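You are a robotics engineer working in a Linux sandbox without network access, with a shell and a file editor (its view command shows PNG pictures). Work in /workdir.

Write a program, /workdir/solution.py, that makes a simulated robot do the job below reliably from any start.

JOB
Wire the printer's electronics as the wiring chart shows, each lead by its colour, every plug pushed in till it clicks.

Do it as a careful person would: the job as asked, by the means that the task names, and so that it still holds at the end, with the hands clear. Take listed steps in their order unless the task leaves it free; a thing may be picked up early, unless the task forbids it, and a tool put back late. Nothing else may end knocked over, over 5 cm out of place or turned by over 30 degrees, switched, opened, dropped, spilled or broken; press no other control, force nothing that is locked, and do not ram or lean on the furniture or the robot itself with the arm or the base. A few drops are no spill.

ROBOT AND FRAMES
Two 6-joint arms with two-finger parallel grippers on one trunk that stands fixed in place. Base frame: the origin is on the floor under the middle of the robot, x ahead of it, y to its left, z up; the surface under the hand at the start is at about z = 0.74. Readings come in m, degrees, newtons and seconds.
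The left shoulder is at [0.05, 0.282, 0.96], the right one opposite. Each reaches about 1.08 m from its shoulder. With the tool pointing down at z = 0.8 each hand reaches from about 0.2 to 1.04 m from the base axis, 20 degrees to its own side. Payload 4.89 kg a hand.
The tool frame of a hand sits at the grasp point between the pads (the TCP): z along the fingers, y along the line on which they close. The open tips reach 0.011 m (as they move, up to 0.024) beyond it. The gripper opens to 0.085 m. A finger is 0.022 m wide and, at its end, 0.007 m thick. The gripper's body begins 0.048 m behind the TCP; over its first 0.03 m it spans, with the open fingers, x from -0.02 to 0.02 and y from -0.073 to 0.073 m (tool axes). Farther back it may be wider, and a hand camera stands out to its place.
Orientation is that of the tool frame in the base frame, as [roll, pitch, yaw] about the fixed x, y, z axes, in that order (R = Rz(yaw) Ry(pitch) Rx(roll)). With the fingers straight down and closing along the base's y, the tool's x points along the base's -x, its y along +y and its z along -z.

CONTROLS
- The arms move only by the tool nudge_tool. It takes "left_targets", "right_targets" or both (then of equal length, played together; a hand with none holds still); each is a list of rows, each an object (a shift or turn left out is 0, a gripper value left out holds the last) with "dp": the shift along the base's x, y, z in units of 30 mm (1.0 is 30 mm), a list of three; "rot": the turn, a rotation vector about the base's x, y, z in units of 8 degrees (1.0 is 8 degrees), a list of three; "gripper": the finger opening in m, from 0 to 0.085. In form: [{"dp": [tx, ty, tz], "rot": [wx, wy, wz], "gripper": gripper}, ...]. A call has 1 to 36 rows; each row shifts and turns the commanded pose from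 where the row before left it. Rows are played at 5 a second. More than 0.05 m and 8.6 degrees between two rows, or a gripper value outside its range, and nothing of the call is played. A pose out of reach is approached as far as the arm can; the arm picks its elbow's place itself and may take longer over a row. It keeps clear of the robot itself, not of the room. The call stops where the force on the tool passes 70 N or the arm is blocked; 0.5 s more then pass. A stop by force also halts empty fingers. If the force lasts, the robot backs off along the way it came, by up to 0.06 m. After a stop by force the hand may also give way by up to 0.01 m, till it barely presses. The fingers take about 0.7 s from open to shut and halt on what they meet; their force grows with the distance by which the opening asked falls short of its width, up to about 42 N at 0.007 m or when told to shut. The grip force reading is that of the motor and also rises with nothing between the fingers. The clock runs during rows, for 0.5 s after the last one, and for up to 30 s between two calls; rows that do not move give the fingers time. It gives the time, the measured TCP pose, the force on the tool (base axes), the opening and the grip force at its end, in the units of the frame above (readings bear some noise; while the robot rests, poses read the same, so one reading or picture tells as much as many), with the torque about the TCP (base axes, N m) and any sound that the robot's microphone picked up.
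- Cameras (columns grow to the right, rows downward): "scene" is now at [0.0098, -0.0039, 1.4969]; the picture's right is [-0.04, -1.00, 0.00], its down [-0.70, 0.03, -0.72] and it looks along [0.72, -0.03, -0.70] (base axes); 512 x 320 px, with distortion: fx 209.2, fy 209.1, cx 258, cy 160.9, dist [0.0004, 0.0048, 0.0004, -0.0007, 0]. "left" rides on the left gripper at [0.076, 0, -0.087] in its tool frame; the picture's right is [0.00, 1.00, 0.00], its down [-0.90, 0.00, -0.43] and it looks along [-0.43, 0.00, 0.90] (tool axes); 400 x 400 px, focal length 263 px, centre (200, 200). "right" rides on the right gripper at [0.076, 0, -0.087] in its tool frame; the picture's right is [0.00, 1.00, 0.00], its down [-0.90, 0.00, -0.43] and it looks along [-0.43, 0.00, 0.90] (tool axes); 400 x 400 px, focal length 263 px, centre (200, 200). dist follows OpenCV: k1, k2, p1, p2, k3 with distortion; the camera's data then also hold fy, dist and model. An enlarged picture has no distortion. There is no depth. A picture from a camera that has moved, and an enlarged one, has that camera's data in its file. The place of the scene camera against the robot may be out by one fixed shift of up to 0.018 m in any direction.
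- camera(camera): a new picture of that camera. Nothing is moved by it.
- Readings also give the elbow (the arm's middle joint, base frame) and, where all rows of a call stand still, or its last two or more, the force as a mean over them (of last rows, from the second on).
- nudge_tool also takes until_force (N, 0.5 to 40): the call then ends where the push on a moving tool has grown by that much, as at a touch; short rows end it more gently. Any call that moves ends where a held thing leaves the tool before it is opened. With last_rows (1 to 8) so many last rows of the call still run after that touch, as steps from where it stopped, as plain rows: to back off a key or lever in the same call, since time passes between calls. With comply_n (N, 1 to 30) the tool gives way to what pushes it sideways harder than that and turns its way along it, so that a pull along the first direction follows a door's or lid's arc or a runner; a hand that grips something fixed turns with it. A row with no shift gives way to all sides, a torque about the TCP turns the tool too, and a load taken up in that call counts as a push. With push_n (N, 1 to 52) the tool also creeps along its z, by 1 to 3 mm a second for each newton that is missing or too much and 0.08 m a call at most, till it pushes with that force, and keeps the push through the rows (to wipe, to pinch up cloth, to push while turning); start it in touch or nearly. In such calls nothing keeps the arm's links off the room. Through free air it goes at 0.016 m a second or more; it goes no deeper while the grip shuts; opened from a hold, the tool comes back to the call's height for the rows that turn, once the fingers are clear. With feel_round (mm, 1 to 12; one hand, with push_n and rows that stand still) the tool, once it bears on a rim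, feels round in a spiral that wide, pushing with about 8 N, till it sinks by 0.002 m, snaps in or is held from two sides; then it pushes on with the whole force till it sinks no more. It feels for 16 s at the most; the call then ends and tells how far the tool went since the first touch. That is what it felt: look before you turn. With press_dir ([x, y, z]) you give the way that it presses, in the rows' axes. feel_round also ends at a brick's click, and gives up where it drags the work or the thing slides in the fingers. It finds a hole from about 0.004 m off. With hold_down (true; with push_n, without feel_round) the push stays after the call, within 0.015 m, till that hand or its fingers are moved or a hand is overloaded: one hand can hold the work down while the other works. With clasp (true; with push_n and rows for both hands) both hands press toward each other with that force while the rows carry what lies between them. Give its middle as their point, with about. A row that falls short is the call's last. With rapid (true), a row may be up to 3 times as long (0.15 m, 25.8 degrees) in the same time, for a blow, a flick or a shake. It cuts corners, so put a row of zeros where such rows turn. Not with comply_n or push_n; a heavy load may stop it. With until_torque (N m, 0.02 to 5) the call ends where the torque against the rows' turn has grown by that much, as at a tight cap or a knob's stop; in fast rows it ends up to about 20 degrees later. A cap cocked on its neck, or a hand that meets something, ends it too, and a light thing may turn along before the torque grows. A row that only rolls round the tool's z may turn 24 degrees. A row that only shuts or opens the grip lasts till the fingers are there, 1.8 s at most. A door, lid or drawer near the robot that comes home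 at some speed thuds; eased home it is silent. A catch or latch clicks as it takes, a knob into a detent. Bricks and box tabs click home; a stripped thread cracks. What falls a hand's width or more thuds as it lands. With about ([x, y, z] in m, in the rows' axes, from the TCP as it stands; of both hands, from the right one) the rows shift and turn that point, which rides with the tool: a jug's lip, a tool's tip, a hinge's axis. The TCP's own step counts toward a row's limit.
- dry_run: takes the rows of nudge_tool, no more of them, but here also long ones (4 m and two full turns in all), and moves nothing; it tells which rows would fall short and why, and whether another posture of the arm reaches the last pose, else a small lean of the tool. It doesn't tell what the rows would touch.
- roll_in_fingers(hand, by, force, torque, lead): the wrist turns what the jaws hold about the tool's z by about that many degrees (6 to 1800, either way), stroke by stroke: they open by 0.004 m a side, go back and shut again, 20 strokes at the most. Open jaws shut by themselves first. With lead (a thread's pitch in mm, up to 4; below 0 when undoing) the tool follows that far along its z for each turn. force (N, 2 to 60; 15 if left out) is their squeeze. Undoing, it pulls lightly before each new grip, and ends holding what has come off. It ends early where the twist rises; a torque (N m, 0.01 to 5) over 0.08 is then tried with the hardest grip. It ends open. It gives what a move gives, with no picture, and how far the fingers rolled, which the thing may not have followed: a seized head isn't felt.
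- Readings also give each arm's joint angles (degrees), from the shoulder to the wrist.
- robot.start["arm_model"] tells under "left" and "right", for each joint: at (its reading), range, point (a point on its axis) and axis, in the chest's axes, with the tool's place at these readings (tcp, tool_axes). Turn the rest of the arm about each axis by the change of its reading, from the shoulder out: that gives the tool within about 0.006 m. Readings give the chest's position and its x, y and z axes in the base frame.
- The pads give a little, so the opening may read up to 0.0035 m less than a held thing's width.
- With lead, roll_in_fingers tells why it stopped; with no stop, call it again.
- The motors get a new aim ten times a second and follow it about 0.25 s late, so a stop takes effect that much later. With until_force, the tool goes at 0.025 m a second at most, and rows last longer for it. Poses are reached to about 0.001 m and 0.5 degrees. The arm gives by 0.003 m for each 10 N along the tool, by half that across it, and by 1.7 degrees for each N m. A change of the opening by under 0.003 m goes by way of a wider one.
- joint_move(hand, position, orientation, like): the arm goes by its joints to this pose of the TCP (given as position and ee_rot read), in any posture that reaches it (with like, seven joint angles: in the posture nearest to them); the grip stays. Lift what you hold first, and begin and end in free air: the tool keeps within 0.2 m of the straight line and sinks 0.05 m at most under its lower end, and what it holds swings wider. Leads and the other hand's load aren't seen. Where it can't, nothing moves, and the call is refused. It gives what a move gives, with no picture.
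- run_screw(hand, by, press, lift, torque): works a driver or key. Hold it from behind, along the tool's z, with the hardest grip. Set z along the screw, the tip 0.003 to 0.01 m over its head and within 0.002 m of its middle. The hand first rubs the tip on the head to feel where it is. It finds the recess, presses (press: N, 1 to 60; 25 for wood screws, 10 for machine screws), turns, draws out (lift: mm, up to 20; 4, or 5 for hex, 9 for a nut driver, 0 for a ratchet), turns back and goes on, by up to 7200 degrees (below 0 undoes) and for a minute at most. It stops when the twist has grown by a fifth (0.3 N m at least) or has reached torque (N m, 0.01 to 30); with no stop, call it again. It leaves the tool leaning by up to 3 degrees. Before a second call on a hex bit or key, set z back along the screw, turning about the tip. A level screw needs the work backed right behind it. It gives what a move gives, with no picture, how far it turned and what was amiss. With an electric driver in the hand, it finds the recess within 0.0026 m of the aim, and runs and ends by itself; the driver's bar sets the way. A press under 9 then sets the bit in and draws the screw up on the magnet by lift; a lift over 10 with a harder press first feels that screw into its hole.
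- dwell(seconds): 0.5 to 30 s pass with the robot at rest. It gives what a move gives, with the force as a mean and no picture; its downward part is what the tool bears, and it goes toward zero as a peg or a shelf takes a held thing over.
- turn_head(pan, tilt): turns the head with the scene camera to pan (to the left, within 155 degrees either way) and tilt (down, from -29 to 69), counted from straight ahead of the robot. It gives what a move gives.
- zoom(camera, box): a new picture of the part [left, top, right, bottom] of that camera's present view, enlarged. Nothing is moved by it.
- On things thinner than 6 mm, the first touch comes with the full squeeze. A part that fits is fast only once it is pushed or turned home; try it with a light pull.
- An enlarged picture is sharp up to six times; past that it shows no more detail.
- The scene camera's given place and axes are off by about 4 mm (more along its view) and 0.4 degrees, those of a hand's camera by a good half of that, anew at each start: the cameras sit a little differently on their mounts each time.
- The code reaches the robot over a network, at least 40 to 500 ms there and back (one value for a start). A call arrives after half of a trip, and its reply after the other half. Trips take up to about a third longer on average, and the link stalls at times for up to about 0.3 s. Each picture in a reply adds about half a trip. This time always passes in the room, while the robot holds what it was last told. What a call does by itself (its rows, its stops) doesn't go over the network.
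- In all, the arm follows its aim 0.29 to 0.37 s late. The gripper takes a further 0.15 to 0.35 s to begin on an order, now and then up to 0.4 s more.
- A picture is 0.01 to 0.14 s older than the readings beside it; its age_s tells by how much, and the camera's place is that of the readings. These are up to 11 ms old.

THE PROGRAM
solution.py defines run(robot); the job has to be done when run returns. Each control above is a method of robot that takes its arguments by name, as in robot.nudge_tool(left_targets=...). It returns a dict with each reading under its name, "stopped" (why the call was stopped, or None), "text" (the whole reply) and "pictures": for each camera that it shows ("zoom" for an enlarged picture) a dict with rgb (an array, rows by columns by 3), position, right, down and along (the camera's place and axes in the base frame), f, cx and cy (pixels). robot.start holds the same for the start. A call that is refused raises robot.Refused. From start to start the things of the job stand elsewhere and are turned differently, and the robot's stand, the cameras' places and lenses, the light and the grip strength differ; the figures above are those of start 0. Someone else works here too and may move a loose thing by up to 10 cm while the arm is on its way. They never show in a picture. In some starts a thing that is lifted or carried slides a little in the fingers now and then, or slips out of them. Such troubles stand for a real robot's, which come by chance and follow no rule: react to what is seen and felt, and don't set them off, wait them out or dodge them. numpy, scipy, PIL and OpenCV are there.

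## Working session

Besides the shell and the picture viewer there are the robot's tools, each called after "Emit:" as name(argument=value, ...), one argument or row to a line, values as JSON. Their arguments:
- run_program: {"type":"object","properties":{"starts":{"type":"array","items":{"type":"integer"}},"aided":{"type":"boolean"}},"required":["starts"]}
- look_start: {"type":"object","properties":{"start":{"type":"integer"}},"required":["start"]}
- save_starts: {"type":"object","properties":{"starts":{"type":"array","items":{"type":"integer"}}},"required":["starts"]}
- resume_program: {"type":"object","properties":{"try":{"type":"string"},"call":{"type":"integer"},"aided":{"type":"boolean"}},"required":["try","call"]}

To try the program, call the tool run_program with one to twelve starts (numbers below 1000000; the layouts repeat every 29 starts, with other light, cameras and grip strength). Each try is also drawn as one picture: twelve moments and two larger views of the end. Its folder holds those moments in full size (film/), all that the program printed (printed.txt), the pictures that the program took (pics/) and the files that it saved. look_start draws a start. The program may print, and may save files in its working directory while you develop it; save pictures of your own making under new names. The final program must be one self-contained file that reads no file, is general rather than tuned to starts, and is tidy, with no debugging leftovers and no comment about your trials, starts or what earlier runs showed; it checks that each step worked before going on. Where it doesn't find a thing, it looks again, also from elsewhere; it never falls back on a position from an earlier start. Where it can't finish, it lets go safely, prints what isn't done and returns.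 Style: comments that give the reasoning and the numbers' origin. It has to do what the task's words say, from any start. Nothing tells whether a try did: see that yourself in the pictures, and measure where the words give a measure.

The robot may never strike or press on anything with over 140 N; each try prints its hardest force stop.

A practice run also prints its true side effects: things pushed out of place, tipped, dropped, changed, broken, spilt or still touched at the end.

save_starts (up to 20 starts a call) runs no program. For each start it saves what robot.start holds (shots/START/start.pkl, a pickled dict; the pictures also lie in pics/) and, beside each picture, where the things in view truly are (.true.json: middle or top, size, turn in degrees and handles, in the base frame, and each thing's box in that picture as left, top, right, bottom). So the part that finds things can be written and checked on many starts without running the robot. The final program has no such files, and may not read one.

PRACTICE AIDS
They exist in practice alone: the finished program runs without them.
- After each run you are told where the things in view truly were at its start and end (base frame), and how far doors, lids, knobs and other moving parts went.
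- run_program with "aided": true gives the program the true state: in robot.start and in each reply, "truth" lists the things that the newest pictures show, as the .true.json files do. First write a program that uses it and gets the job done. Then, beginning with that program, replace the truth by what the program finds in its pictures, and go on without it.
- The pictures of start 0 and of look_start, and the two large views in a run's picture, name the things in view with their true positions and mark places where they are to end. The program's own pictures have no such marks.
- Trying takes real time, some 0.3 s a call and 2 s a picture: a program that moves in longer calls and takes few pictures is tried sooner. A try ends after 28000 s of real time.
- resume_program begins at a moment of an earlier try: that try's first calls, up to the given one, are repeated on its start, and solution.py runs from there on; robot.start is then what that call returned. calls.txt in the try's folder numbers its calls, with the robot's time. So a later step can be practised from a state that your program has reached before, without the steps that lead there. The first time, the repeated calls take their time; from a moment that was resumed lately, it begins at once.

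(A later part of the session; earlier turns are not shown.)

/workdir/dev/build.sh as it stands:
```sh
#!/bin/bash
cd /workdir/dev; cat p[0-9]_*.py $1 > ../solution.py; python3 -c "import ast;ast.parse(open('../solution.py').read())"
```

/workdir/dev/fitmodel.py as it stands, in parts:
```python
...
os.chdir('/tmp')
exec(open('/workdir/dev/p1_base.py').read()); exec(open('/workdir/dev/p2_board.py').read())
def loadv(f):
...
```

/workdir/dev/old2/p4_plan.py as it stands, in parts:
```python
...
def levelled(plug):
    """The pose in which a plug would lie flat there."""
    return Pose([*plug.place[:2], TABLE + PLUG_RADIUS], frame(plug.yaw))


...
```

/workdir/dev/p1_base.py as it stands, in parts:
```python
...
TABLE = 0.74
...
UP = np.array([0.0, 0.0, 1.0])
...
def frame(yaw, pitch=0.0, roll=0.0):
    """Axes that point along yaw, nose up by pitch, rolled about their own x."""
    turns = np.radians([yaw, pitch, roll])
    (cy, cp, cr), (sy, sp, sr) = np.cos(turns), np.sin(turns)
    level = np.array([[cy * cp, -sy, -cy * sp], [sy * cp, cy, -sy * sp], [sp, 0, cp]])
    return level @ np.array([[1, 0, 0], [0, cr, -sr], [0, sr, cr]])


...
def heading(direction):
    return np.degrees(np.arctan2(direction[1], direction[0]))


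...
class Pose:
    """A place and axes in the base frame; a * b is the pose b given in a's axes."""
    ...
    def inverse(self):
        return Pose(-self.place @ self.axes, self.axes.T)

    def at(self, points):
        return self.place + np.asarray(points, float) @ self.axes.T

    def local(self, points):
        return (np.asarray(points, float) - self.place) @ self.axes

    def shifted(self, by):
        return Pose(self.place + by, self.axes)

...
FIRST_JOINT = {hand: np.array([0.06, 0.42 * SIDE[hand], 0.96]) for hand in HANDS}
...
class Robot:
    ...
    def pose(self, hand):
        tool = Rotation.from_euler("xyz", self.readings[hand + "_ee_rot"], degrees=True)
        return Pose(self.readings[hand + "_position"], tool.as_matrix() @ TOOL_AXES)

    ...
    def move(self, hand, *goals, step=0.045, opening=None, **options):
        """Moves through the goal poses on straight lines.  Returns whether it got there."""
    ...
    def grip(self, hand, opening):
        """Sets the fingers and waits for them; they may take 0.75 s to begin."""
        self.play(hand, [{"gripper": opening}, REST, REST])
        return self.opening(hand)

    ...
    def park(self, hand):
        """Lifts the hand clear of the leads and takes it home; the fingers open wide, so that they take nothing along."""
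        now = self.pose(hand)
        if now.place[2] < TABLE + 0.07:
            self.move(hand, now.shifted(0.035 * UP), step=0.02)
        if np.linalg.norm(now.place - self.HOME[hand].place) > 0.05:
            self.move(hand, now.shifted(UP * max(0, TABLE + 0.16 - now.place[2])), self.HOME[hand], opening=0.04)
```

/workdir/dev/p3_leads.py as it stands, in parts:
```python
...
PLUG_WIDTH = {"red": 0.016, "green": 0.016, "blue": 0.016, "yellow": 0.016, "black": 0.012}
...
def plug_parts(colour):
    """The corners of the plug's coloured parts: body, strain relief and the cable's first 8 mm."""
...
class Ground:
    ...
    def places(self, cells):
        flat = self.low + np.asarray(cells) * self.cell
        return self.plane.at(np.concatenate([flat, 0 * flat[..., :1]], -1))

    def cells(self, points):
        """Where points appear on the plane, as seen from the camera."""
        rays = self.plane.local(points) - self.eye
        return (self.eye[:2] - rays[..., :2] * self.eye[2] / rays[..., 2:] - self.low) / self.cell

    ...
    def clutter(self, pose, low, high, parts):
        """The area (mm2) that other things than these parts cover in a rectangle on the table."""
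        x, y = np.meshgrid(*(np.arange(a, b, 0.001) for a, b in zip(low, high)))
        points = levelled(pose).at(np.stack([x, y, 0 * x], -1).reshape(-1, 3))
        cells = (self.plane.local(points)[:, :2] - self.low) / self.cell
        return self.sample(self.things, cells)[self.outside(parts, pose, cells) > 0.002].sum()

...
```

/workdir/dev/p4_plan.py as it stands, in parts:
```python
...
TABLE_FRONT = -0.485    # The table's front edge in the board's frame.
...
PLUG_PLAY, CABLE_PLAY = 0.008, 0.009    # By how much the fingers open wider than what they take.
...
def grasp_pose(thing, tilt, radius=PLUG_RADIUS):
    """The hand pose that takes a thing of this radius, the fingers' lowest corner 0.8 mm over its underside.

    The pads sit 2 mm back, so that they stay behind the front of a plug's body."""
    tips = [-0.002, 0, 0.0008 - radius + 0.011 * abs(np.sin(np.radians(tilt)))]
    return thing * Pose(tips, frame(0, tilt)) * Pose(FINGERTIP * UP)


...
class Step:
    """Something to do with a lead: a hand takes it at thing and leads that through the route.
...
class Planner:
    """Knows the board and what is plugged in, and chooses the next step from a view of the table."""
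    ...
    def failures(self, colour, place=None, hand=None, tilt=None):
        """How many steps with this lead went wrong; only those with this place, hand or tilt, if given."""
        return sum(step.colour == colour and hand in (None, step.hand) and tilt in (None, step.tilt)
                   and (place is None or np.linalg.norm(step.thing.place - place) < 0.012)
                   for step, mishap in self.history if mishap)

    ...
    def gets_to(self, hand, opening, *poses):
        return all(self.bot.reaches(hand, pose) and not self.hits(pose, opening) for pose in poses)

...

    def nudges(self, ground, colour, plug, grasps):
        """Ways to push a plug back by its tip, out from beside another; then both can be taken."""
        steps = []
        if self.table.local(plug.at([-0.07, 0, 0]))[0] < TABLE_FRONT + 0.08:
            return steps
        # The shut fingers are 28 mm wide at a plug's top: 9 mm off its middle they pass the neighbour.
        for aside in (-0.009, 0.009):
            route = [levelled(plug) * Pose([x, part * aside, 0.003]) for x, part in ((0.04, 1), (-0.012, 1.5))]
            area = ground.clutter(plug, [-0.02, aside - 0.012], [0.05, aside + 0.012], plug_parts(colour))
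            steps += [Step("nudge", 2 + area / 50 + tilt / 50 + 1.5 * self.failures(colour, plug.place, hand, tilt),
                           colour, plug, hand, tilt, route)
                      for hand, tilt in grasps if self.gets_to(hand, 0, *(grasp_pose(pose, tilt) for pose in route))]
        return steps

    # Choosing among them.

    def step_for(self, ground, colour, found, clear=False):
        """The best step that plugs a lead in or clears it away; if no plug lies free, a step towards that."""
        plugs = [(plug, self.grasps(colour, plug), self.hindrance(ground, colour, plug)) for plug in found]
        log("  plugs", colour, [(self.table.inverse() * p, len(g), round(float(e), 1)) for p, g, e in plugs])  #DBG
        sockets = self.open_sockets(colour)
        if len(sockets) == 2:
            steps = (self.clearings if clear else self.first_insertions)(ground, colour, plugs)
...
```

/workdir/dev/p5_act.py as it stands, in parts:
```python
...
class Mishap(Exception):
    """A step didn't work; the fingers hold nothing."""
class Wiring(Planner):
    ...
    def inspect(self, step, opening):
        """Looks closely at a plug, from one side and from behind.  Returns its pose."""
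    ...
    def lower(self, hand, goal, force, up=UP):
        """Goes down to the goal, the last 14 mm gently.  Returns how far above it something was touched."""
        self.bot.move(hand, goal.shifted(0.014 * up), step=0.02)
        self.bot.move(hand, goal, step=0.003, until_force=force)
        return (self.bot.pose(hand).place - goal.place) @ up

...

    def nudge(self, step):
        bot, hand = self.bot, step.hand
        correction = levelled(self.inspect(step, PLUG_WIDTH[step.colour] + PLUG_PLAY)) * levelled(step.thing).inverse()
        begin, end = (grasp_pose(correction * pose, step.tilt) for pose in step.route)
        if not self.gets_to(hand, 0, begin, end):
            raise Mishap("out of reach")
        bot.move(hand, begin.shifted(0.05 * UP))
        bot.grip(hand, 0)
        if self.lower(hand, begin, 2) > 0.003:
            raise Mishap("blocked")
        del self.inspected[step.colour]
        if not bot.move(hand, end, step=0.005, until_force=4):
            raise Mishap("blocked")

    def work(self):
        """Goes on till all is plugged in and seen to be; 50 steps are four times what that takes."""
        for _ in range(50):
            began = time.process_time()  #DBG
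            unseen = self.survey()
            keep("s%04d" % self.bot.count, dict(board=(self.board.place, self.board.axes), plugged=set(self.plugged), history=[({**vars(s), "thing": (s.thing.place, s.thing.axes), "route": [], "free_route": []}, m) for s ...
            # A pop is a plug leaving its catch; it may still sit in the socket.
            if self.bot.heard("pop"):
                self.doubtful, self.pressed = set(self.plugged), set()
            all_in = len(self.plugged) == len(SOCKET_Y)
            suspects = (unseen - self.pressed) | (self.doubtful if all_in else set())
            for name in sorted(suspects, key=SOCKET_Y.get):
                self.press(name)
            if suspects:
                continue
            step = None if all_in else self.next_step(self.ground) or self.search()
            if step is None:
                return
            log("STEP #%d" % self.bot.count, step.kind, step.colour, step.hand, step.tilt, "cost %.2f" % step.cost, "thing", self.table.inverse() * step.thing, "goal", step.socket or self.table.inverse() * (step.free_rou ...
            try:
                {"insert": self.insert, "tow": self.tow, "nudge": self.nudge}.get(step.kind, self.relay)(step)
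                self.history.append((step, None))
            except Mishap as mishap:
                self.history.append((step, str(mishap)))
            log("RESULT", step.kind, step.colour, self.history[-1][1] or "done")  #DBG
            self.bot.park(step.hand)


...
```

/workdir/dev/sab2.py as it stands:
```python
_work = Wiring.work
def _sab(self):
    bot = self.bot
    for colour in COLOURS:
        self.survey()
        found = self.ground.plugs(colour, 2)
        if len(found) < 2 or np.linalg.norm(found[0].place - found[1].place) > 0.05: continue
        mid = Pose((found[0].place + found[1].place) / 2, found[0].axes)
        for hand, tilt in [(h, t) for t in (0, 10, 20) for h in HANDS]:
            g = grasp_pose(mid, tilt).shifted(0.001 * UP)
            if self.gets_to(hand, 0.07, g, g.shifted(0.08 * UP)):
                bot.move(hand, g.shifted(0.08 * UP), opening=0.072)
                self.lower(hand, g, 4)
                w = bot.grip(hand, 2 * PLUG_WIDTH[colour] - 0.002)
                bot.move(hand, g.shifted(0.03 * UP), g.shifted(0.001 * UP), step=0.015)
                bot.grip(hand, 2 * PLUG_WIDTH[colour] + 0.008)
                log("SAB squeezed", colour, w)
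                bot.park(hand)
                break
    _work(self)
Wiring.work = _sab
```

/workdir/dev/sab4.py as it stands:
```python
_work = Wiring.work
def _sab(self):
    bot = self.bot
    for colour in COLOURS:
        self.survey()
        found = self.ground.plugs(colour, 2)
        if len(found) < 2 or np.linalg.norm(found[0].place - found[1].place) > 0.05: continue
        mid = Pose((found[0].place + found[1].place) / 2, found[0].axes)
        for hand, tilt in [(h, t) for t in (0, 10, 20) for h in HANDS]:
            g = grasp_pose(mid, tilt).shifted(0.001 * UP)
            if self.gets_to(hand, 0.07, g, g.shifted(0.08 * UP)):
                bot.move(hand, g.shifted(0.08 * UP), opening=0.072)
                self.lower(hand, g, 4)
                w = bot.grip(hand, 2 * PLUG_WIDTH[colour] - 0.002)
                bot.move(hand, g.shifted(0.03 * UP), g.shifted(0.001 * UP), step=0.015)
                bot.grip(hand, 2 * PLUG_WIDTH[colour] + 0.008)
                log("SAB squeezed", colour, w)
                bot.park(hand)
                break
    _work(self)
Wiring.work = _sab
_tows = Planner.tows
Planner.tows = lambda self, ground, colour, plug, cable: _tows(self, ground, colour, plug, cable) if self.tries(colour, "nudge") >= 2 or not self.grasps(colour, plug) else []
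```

View /tmp/a.png

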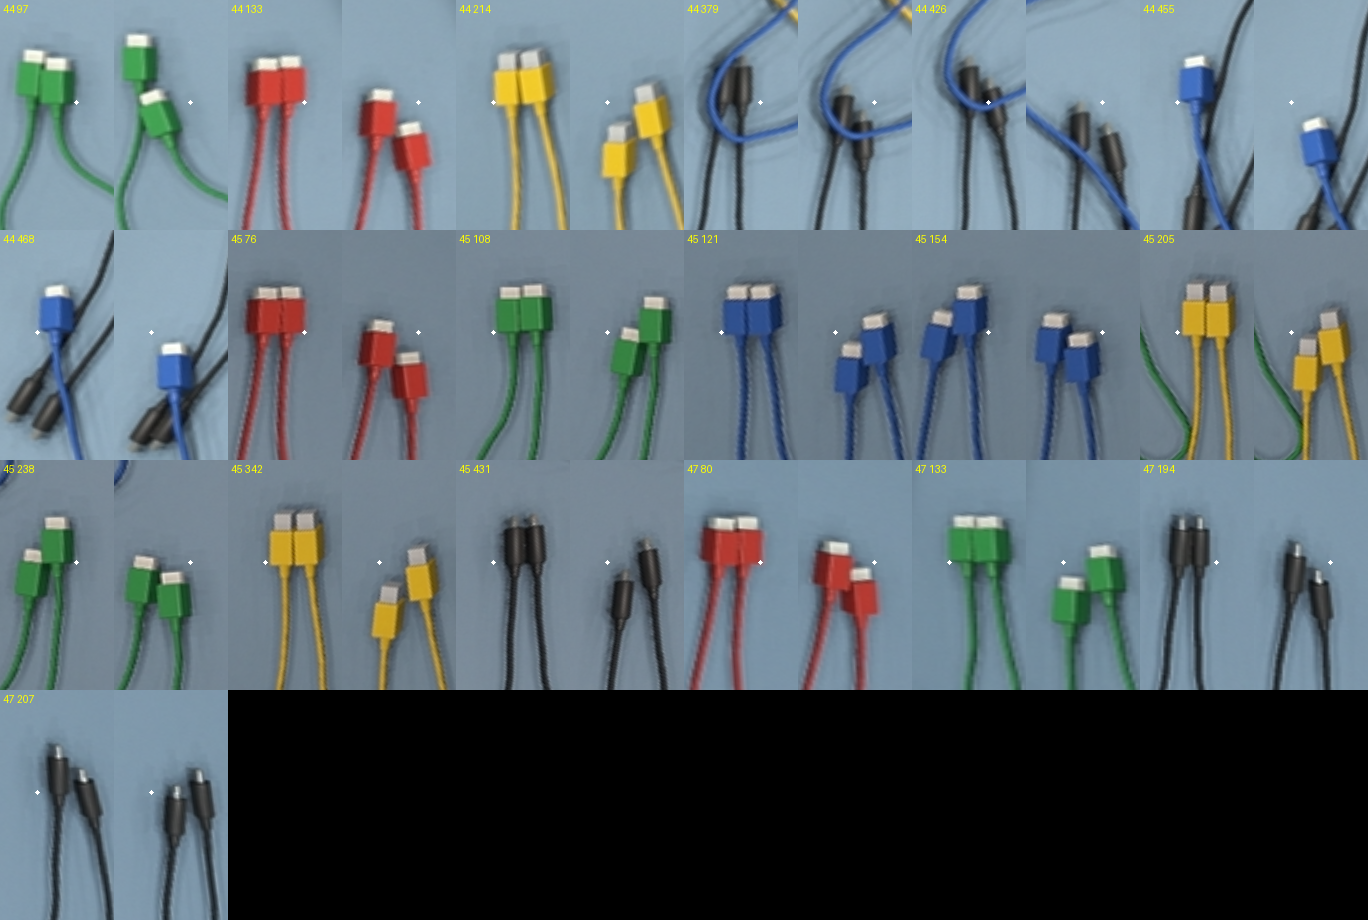

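```bash
cd /workdir/dev; python3 - <<'EOF'
def sub(f,a,b):
    s=open(f).read(); assert s.count(a)==1,(f,a,s.count(a)); open(f,'w').write(s.replace(a,b))
s=open('p4_plan.py').read()
a=s.index('    def nudges(self'); b=s.index('    # Choosing among them.')
s=s[:a]+'''    def nudges(self, ground, colour, plug, grasps):
        """Ways to part a plug from one beside it: shut fingers push it back by its tip, then the other aside."""
        if self.table.local(plug.at([-0.07, 0, 0]))[0] < TABLE_FRONT + 0.08:
            return []
        around = np.linalg.norm(ground.places(ground.grid) - plug.place, axis=-1) < 0.06
        crowded = any(cells[around].any() for other, cells in ground.leads.items() if other != colour)
        steps = []
        for side in (-1, 1):
            # The fingers are 28 mm wide at a plug's top, so 9 mm off its middle they pass the neighbour.
            # The last stop takes them off whatever they have pushed.
            route = [levelled(plug) * Pose([x, side * y, 0.003]) for x, y in (
                (0.04, 0.009), (-0.016, 0.013), (-0.012, 0.013), (-0.012, -0.035), (0.01, -0.01))]
            lane = ground.clutter(plug, [-0.02, side * 0.009 - 0.012], [0.05, side * 0.009 + 0.012], plug_parts(colour))
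            steps += [Step("nudge", 2 + 3 * crowded + lane / 50 + tilt / 50 + self.failures(colour, plug.place, hand, tilt),
                           colour, plug, hand, tilt, route)
                      for hand, tilt in grasps if self.gets_to(hand, 0, *(grasp_pose(pose, tilt) for pose in route))]
        return steps

'''+s[b:]
open('p4_plan.py','w').write(s)
s=open('p5_act.py').read()
a=s.index('    def nudge(self'); b=s.index('    def work(self')
s=s[:a]+'''    def nudge(self, step):
        bot, hand = self.bot, step.hand
        plug = self.inspect(step, PLUG_WIDTH[step.colour] + PLUG_PLAY)
        correction = levelled(plug) * levelled(step.thing).inverse()
        begin, *onward = (grasp_pose(correction * pose, step.tilt) for pose in step.route)
        if not self.gets_to(hand, 0, begin, *onward):
            raise Mishap("out of reach")
        bot.move(hand, begin.shifted(0.05 * UP))
        bot.grip(hand, 0)
        if self.lower(hand, begin, 2) > 0.003:
            raise Mishap("blocked")
        del self.inspected[step.colour]
        if not bot.move(hand, *onward, step=0.005, until_force=4):
            bot.move(hand, begin, step=0.005, until_force=4)
            raise Mishap("blocked")

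'''+s[b:]
open('p5_act.py','w').write(s)
EOF
cp sab2.py sab4.py; cat >> sab4.py <<'EOF'
_tows = Planner.tows
def _t(self, ground, colour, plug, cable):
    T = _tows(self, ground, colour, plug, cable)
    for s in T: s.cost += 2.5
    return T
Planner.tows = _t
EOF
./build.sh sab4.py
```

```text
(no output)
```

Emit:
run_program(
  starts=[74,76,59],
  aided=true,
)

```text
start 74: the program ran to its end; ended at 1125 s after 454 calls; force stops 0; side effects: none; picture: runs/025_start74/film.png
truly, at the start (base frame, m): red lead middle [0.646, -0.062, 0.743]; red plug middle [0.631, 0.052, 0.746], turned -3.0 degrees; red plug middle [0.671, 0.05, 0.746], turned -3.0 degrees; green lead middle [0.564, 0.12, 0.743]; green plug middle [0.53, 0.008, 0.746], turned -177.0 degrees; green plug middle [0.57, 0.01, 0.746], turned -177.0 degrees; blue lead middle [0.7, 0.308, 0.743]; blue plug middle [0.656, 0.203, 0.746], turned 168.0 degrees; blue plug middle [0.695, 0.194, 0.746], turned 168.0 degrees; yellow lead middle [0.556, 0.237, 0.743]; yellow plug middle [0.479, 0.15, 0.746], turned 149.0 degrees; yellow plug middle [0.513, 0.129, 0.746], turned 149.0 degrees; black lead middle [0.475, -0.218, 0.743]; black plug middle [0.514, -0.11, 0.746], turned -30.0 degrees; black plug middle [0.549, -0.13, 0.746], turned -30.0 degrees
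truly, at the end (base frame, m): red lead middle [0.658, 0.165, 0.761]; red plug middle [0.762, 0.25, 0.784], turned -90.0 degrees; red plug middle [0.762, 0.08, 0.784], turned -90.0 degrees; green lead middle [0.675, 0.252, 0.761]; green plug middle [0.762, 0.12, 0.784], turned -90.0 degrees; green plug middle [0.762, 0.38, 0.784], turned -90.0 degrees; blue lead middle [0.671, -0.036, 0.779]; blue plug middle [0.762, 0.0, 0.784], turned -90.0 degrees; blue plug middle [0.762, -0.09, 0.784], turned -90.0 degrees; yellow lead middle [0.669, -0.059, 0.766]; yellow plug middle [0.764, 0.04, 0.784], turned -90.0 degrees; yellow plug middle [0.764, -0.175, 0.784], turned -90.0 degrees; black lead middle [0.673, 0.234, 0.765]; black plug middle [0.762, 0.16, 0.783], turned -90.0 degrees; black plug middle [0.763, 0.315, 0.784], turned -90.0 degrees
All ten plugs have clicked in.

start 76: the program ran to its end; ended at 1044 s after 458 calls; force stops 0; side effects: none; picture: runs/025_start76/film.png
truly, at the start (base frame, m): red lead middle [0.779, -0.209, 0.743]; red plug middle [0.752, -0.097, 0.746], turned 3.0 degrees; red plug middle [0.792, -0.095, 0.746], turned 3.0 degrees; green lead middle [0.779, 0.121, 0.743]; green plug middle [0.782, 0.006, 0.746], turned -169.0 degrees; green plug middle [0.821, 0.014, 0.746], turned -169.0 degrees; blue lead middle [0.828, 0.251, 0.743]; blue plug middle [0.822, 0.17, 0.746], turned 144.0 degrees; blue plug middle [0.855, 0.146, 0.746], turned 144.0 degrees; yellow lead middle [0.827, 0.452, 0.743]; yellow plug middle [0.788, 0.343, 0.746], turned 170.0 degrees; yellow plug middle [0.827, 0.336, 0.746], turned 170.0 degrees; black lead middle [0.663, -0.195, 0.743]; black plug middle [0.625, -0.086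, 0.746], turned 9.0 degrees; black plug middle [0.665, -0.08, 0.746], turned 9.0 degrees
truly, at the end (base frame, m): red lead middle [0.787, 0.121, 0.759]; red plug middle [0.862, 0.03, 0.784], turned -90.0 degrees; red plug middle [0.862, 0.2, 0.784], turned -90.0 degrees; green lead middle [0.778, 0.197, 0.759]; green plug middle [0.862, 0.33, 0.784], turned -90.0 degrees; green plug middle [0.862, 0.07, 0.784], turned -90.0 degrees; blue lead middle [0.759, -0.116, 0.761]; blue plug middle [0.862, -0.14, 0.784], turned -90.0 degrees; blue plug middle [0.862, -0.05, 0.784], turned -90.0 degrees; yellow lead middle [0.782, -0.121, 0.762]; yellow plug middle [0.864, -0.01, 0.784], turned -90.0 degrees; yellow plug middle [0.863, -0.225, 0.784], turned -90.0 degrees; black lead middle [0.775, 0.207, 0.77]; black plug middle [0.863, 0.11, 0.784], turned -90.0 degrees; black plug middle [0.863, 0.265, 0.784], turned -90.0 degrees
All ten plugs have clicked in.

start 59: the program ran to its end; ended at 1022 s after 396 calls; force stops 0; side effects: none; picture: runs/025_start59/film.png
truly, at the start (base frame, m): red lead middle [0.824, -0.159, 0.743]; red plug middle [0.817, -0.044, 0.746], turned -7.0 degrees; red plug middle [0.857, -0.049, 0.746], turned -7.0 degrees; green lead middle [0.686, 0.089, 0.743]; green plug middle [0.657, -0.021, 0.746], turned 175.0 degrees; green plug middle [0.697, -0.025, 0.746], turned 175.0 degrees; blue lead middle [0.789, 0.15, 0.743]; blue plug middle [0.748, 0.043, 0.746], turned 169.0 degrees; blue plug middle [0.787, 0.036, 0.746], turned 169.0 degrees; yellow lead middle [0.561, 0.197, 0.743]; yellow plug middle [0.592, 0.085, 0.746], turned -154.0 degrees; yellow plug middle [0.628, 0.102, 0.746],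 turned -154.0 degrees; black lead middle [0.668, -0.273, 0.743]; black plug middle [0.679, -0.158, 0.746], turned -15.0 degrees; black plug middle [0.717, -0.169, 0.746], turned -15.0 degrees
truly, at the end (base frame, m): red lead middle [0.758, 0.066, 0.761]; red plug middle [0.862, 0.15, 0.784], turned -90.0 degrees; red plug middle [0.862, -0.02, 0.784], turned -90.0 degrees; green lead middle [0.793, 0.153, 0.759]; green plug middle [0.862, 0.28, 0.784], turned -90.0 degrees; green plug middle [0.862, 0.02, 0.783], turned -90.0 degrees; blue lead middle [0.754, -0.144, 0.759]; blue plug middle [0.862, -0.19, 0.784], turned -90.0 degrees; blue plug middle [0.862, -0.1, 0.784], turned -90.0 degrees; yellow lead middle [0.764, -0.167, 0.763]; yellow plug middle [0.863, -0.275, 0.784], turned -90.0 degrees; yellow plug middle [0.863, -0.06, 0.783], turned -90.0 degrees; black lead middle [0.757, 0.136, 0.761]; black plug middle [0.863, 0.215, 0.784], turned -90.0 degrees; black plug middle [0.863, 0.06, 0.784], turned -90.0 degrees
All ten plugs have clicked in.
```

```bash
cd /workdir/dev; ./show.sh -q ../runs/025_*; python3 t_land.py '025_*' | grep -v "^  "; python3 t_nudge.py '025_*'
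```

```text
== ../runs/025_start59
#68 clear blue l20  -> blocked
#78 clear blue r10  (p5 r-5) err(1.1 0.4 -1.4 p6) -> blocked
#88 nudge blue l0  <out of reach#89> <other arm#89> <short#89> -> out of reach
#92 nudge blue r0  (p9 r31) err(1.3 -14.6 5. p10)
#124 insert green l20 Y -> blocked
#134 insert green l30 Y -> blocked
#144 nudge green l0  (p3 r7) err(0.4 -16.2 0.7 p3) -> blocked
#158 insert green l20 Y held(-0. -0.1 -0.6 t96) e-1.4/0.19 held(-0.1 0.2 -0.9 t96)
 steps 21 t 1020.9
== ../runs/025_start74
#76 nudge red l0  (p1 r10) err(1.1 16.6 -3.8 p2)
#89 clear red l20  <thud#97> -> slipped out
#120 nudge green l0  (p4 r6) err(1.2 -16.1 0.7 p4)
#133 nudge blue l0  (p4 r9) err(0.3 -16.9 1. p5)
#251 insert green l20 Y held(-5.7 -0.5 -1.6 t87) e4.4/0.01 held(-5.5 -0.4 -2.1 t87) e4.4/0.01 -> slid
#317 insert red l20 X MOTOR (p-4 r1)
#374 nudge black l0  err(-13.7 16.4 -0.9 p0)
#419 insert black l20 HEAT -> out of reach
#437 insert black l20 HEAT held(0.4 0.6 -1.4 t91)
 steps 23 t 1124.4
== ../runs/025_start76
#60 clear red r20  err(1.7 0.7 -1.2 p4) -> blocked
#70 clear red r10  (p4 r7) err(2.2 0.4 -2.4 p4) -> blocked
#80 nudge red l0  (p2 r13) err(1.2 15.5 -4.9 p3)
#112 clear green l20  err(2.6 0.3 -1.7 p3) -> blocked
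#122 clear green l10  (p5 r-6) err(2.5 0.1 -2.2 p5) -> blocked
#132 nudge green l0  (p3 r-11) err(1.3 -15.4 -4.6 p3)
#183 insert red l20 X (p-4 r-1)
#225 nudge black l0  err(0.2 12.2 -1.2 p-2)
#385 insert blue r20 Z MOTOR err(0.6 -0.2 1. p4) held(0.7 0.2 1. t86) e1.6/0.03 e1.4/0.23 -> slid
#404 insert blue r20 Z MOTOR (p-7 r-1)
#441 insert green l20 Y MOTOR held(0.8 0.1 1.2 t90)
 steps 24 t 1044.2
clear 6 along [0.0194 0.0202 0.024  0.0525 0.0608] across [-0.0238 -0.0227 -0.0104  0.0172  0.0206] dx [-0.0127 -0.0077  0.0104  0.0203  0.0206] planned x [-0.38   -0.38   -0.38   -0.3432 -0.2799]
insert 15 along [-0.0115 -0.0105  0.0376  0.0541  0.0678] across [-0.043  -0.041   0.0022  0.059   0.1311] dx [-0.0402 -0.0387  0.0144  0.051   0.0645] planned x [-0.3948 -0.3948 -0.3709 -0.3471 -0.2126]
```

View /tmp/a.png

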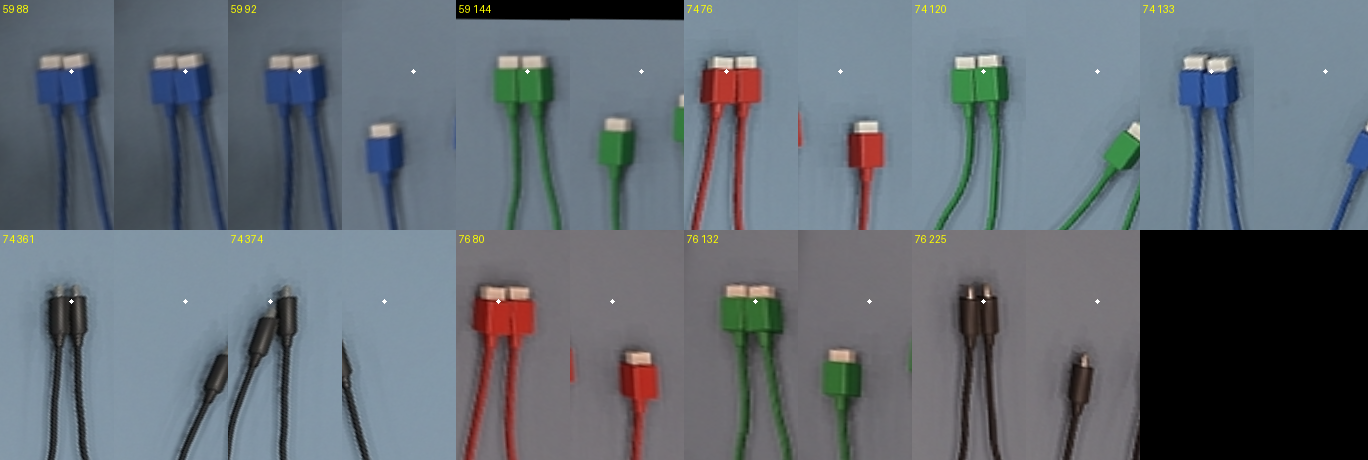

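```bash
cd /workdir/dev; awk '/^STEP #78 /,/^STEP #92 /' ../runs/025_start59/log.txt | grep -v fits | cut -c1-330; awk '/^STEP #89 /,/^RESULT/' ../runs/025_start74/log.txt | grep -v fits | cut -c1-250;  awk '/^STEP #419 /,/^RESULT/' ../runs/025_start74/log.txt | grep -v fits | cut -c1-250; grep -l "other arm" ../runs/01[5-9]*/log.txt ../runs/02*/log.txt
```

```text
STEP #78 clear blue right 10 cost 1.28 thing [-0.1152 0.0609 0.0062 | -96.3 0.0 0.0] goal [-0.3800 0.1600 0.0642 | 90.0 0.0 0.0] over [-0.3800 -0.1800 0.4302 | 90.0 0.0 0.0] cpu 2.2
   #79 t=162.5 right 16 [0.6778 0.0521 0.8500 | -96.0 10.2 0.2] F [0.2 0.5 0. ] open 0.0245  
   #80 picture right pre [240, 80, 393, 233] 
   #81 t=165.7 right 3 [0.7609 0.0478 0.8398 | -96.5 9.7 -0.2] F [-0.3 -0.2  0.3] open 0.0245  
   #82 picture right pre [124, 98, 267, 241] 
  seen [-0.0016 -0.0006 0.0015 | -1.5 5.7 -5.5] [('blue', 0.86, 1.0, 0), ('blue', 0.86, 1.0, 0)] TRUE ['[ 1.1  0.4 -1.4] y0 t90 z[0.74, 0.752]', '[ 2.9 16.7 -0. ] y-3 t90 z[0.74, 0.752]']
   #83 t=170.4 right 4 [0.7661 0.0519 0.7812 | -96.8 15.8 -5.6] F [-0.7  0.   0.5] open 0.0245  
   #84 t=172.1 right 6 [0.7637 0.0524 0.7777 | -96.8 15.8 -5.5] F [0.6 0.2 0.7] open 0.0245 {'until_force': 5} ["stopped in row 5 (right hand): the force on the tool changed by as much as was asked; the commanded pose now lies on the row's line, as far along as t"]
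RESULT clear blue blocked
   #85 t=173.6 right 3 [0.7631 0.0535 0.8107 | -96.8 15.8 -5.6] F [-0.6  0.2  0.2] open 0.0245  
   #86 t=175.6 right 18 [0.7641 0.0488 0.8773 | -96.7 15.3 -5.6] F [-0.1  0.  -0.6] open 0.0405  ['right hand out of reach, approached as far as the arm can: row 2 (row 2: joint 3 at its end (1 is at the shoulder); short by 0.022 m and 0.0 degrees)']
   #87 picture scene survey [226, 119, 395, 225] 
   #88 picture scene survey [78, 126, 258, 238] 
  agenda [(0.39, 'blue', 'clear'), (0.65, 'black', 'clear'), (0.68, 'green', 'clear'), (0.7, 'red', 'clear')] []
  plugs blue [([-0.1008 0.0581 0.0062 | -105.7 0.0 0.0], 6, 2.5), ([-0.1156 0.0626 0.0076 | -97.8 5.7 -5.5], 6, 1.2)]
STEP #88 nudge blue left 0 cost 2.20 thing [-0.1008 0.0581 0.0062 | -105.7 0.0 0.0] goal [-0.1132 0.0512 0.0092 | -105.7 0.0 0.0] over () cpu 7.0
   #89 t=186.1 left 15 [0.6881 0.1612 1.0027 | -61.6 -0.3 -0.1] F [ 0.2 -1.1 -0.3] open 0.0241  ['left hand out of reach, approached as far as the arm can: row 9 (row 9: the arm would meet the other arm; short by 0.037 m and 6.0 degrees)']
RESULT nudge blue out of reach
   #90 t=189.6 left 11 [0.4625 0.3578 1.2035 | 0.1 0.3 0.1] F [-0.5  0.5  0.3] open 0.0402  
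   #91 picture scene survey [226, 119, 395, 225] 
   #92 picture scene survey [78, 126, 258, 238] 
  agenda [(0.44, 'blue', 'clear'), (0.64, 'black', 'clear'), (0.68, 'green', 'clear'), (0.7, 'red', 'clear')] []
  plugs blue [([-0.1004 0.0579 0.0062 | -103.9 0.0 0.0], 6, 3.1), ([-0.1156 0.0626 0.0076 | -97.8 5.7 -5.5], 6, 1.2)]
STEP #92 nudge blue right 0 cost 2.60 thing [-0.1004 0.0579 0.0062 | -103.9 0.0 0.0] goal [-0.1125 0.0506 0.0092 | -103.9 0.0 0.0] over () cpu 7.2
STEP #89 clear red left 20 cost 0.46 thing [-0.1671 -0.0576 0.0060 | 93.6 0.0 0.0] goal [-0.3800 0.1600 0.0640 | 90.0 0.0 0.0] over [-0.3800 -0.1800 0.4300 | 90.0 0.0 0.0] cpu 1.4
   #90 t=185.6 left 13 [0.5269 0.0079 0.8381 | 93.6 20.1 -0.2] F [-0.1  0.5 -0.7] open 0.0239  
   #91 picture left pre [0, 70, 156, 226] 
   #92 t=187.9 left 3 [0.6100 0.0119 0.8213 | 93.8 20.1 0.4] F [ 0.  -0.9  0.2] open 0.0239  
   #93 picture left pre [116, 77, 291, 252] 
  seen [-0.0002 -0.0003 0.0000 | 1.3 0.0 0.0] [('red', 1.05, 1.0, 0)] TRUE ['[0.2 0.  0. ] y0 t90 z[0.74, 0.752]']
   #94 t=191.8 left 4 [0.6107 0.0099 0.7818 | 94.8 20.0 -0.3] F [ 0.2  0.3 -0.3] open 0.0239  
   #95 t=193.9 left 6 [0.6078 0.0101 0.7672 | 94.9 20.1 0.3] F [ 0.4  1.  -0.3] open 0.0239 {'until_force': 5} 
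   #96 t=195.9 left 3 [0.6078 0.0101 0.7673 | 94.9 20.1 0.3] F [ 0.3 -0.3  1.3] open 0.0163  
  gripped [0.6079 0.0218 0.7460 | 95.0 0.0 0.0] 0.0163 above -0.0001
   #97 t=198.7 left 17 [0.6027 -0.0045 0.9979 | 53.6 28.2 0.0] F [ 1.5 -0.2 -1. ] open 0.0006  ['heard: thud', 'stopped in row 11 (left hand): the held thing left the tool; the commanded pose is now the measured one']
   #98 t=200.6 left 3 [0.6014 -0.0044 0.9971 | 54.3 28.1 -0.0] F [0.5 0.3 0.1] open 0.024  
RESULT clear red slipped out
STEP #419 insert black left 20 cost 0.37 thing [-0.4011 0.2332 0.0060 | 171.8 0.0 0.0] goal HEAT over [] cpu 1.3
   #420 t=1045.2 left 23 [0.3947 0.3946 0.8341 | 171.9 19.8 -0.2] F [-0.5 -0.3  0.5] open 0.0195  
   #421 picture left pre [251, 77, 400, 226] 
   #422 t=1047.3 left 3 [0.3864 0.3108 0.8236 | 171.7 19.8 0.1] F [0.3 0.7 0.5] open 0.0195  
   #423 picture left pre [116, 81, 286, 251] 
  seen [-0.0006 0.0010 0.0000 | 0.7 0.0 0.0] [('black', 0.9, 0.99, 0)] TRUE ['[ 1.3 -0.2  0. ] y0 t90 z[0.74, 0.753]']
RESULT insert black out of reach
../runs/019_start61/log.txt
../runs/025_start59/log.txt
```

```bash
cd /workdir/dev; python3 - <<'EOF'
def sub(f,a,b):
    s=open(f).read(); assert s.count(a)==1,(f,a,s.count(a)); open(f,'w').write(s.replace(a,b))
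sub('p1_base.py','''        if np.linalg.norm(now.place - self.HOME[hand].place) > 0.05:
            self.move(hand, now.shifted(UP * max(0, TABLE + 0.16 - now.place[2])), self.HOME[hand], opening=0.04)
''','''        # An arm at full stretch can't rise straight up; it then draws in first, or goes on from where it got to.
        inward = frame(heading(FIRST_JOINT[hand] - now.place))[:, 0]
        for rise, draw in ((0.16, 0), (0.16, 0.06), (0, 0)):
            now = self.pose(hand)
            if np.linalg.norm(now.place - self.HOME[hand].place) < 0.05:
                break
            clear = now.shifted(UP * max(0, TABLE + rise - now.place[2]) + draw * inward)
            self.move(hand, clear, self.HOME[hand], opening=0.04)
''')
sub('p5_act.py','''50 steps are four times what that takes."""
        for _ in range(50):''','''60 steps are five times what that takes."""
        for _ in range(60):''')
EOF
./build.sh
```

```text
(no output)
```

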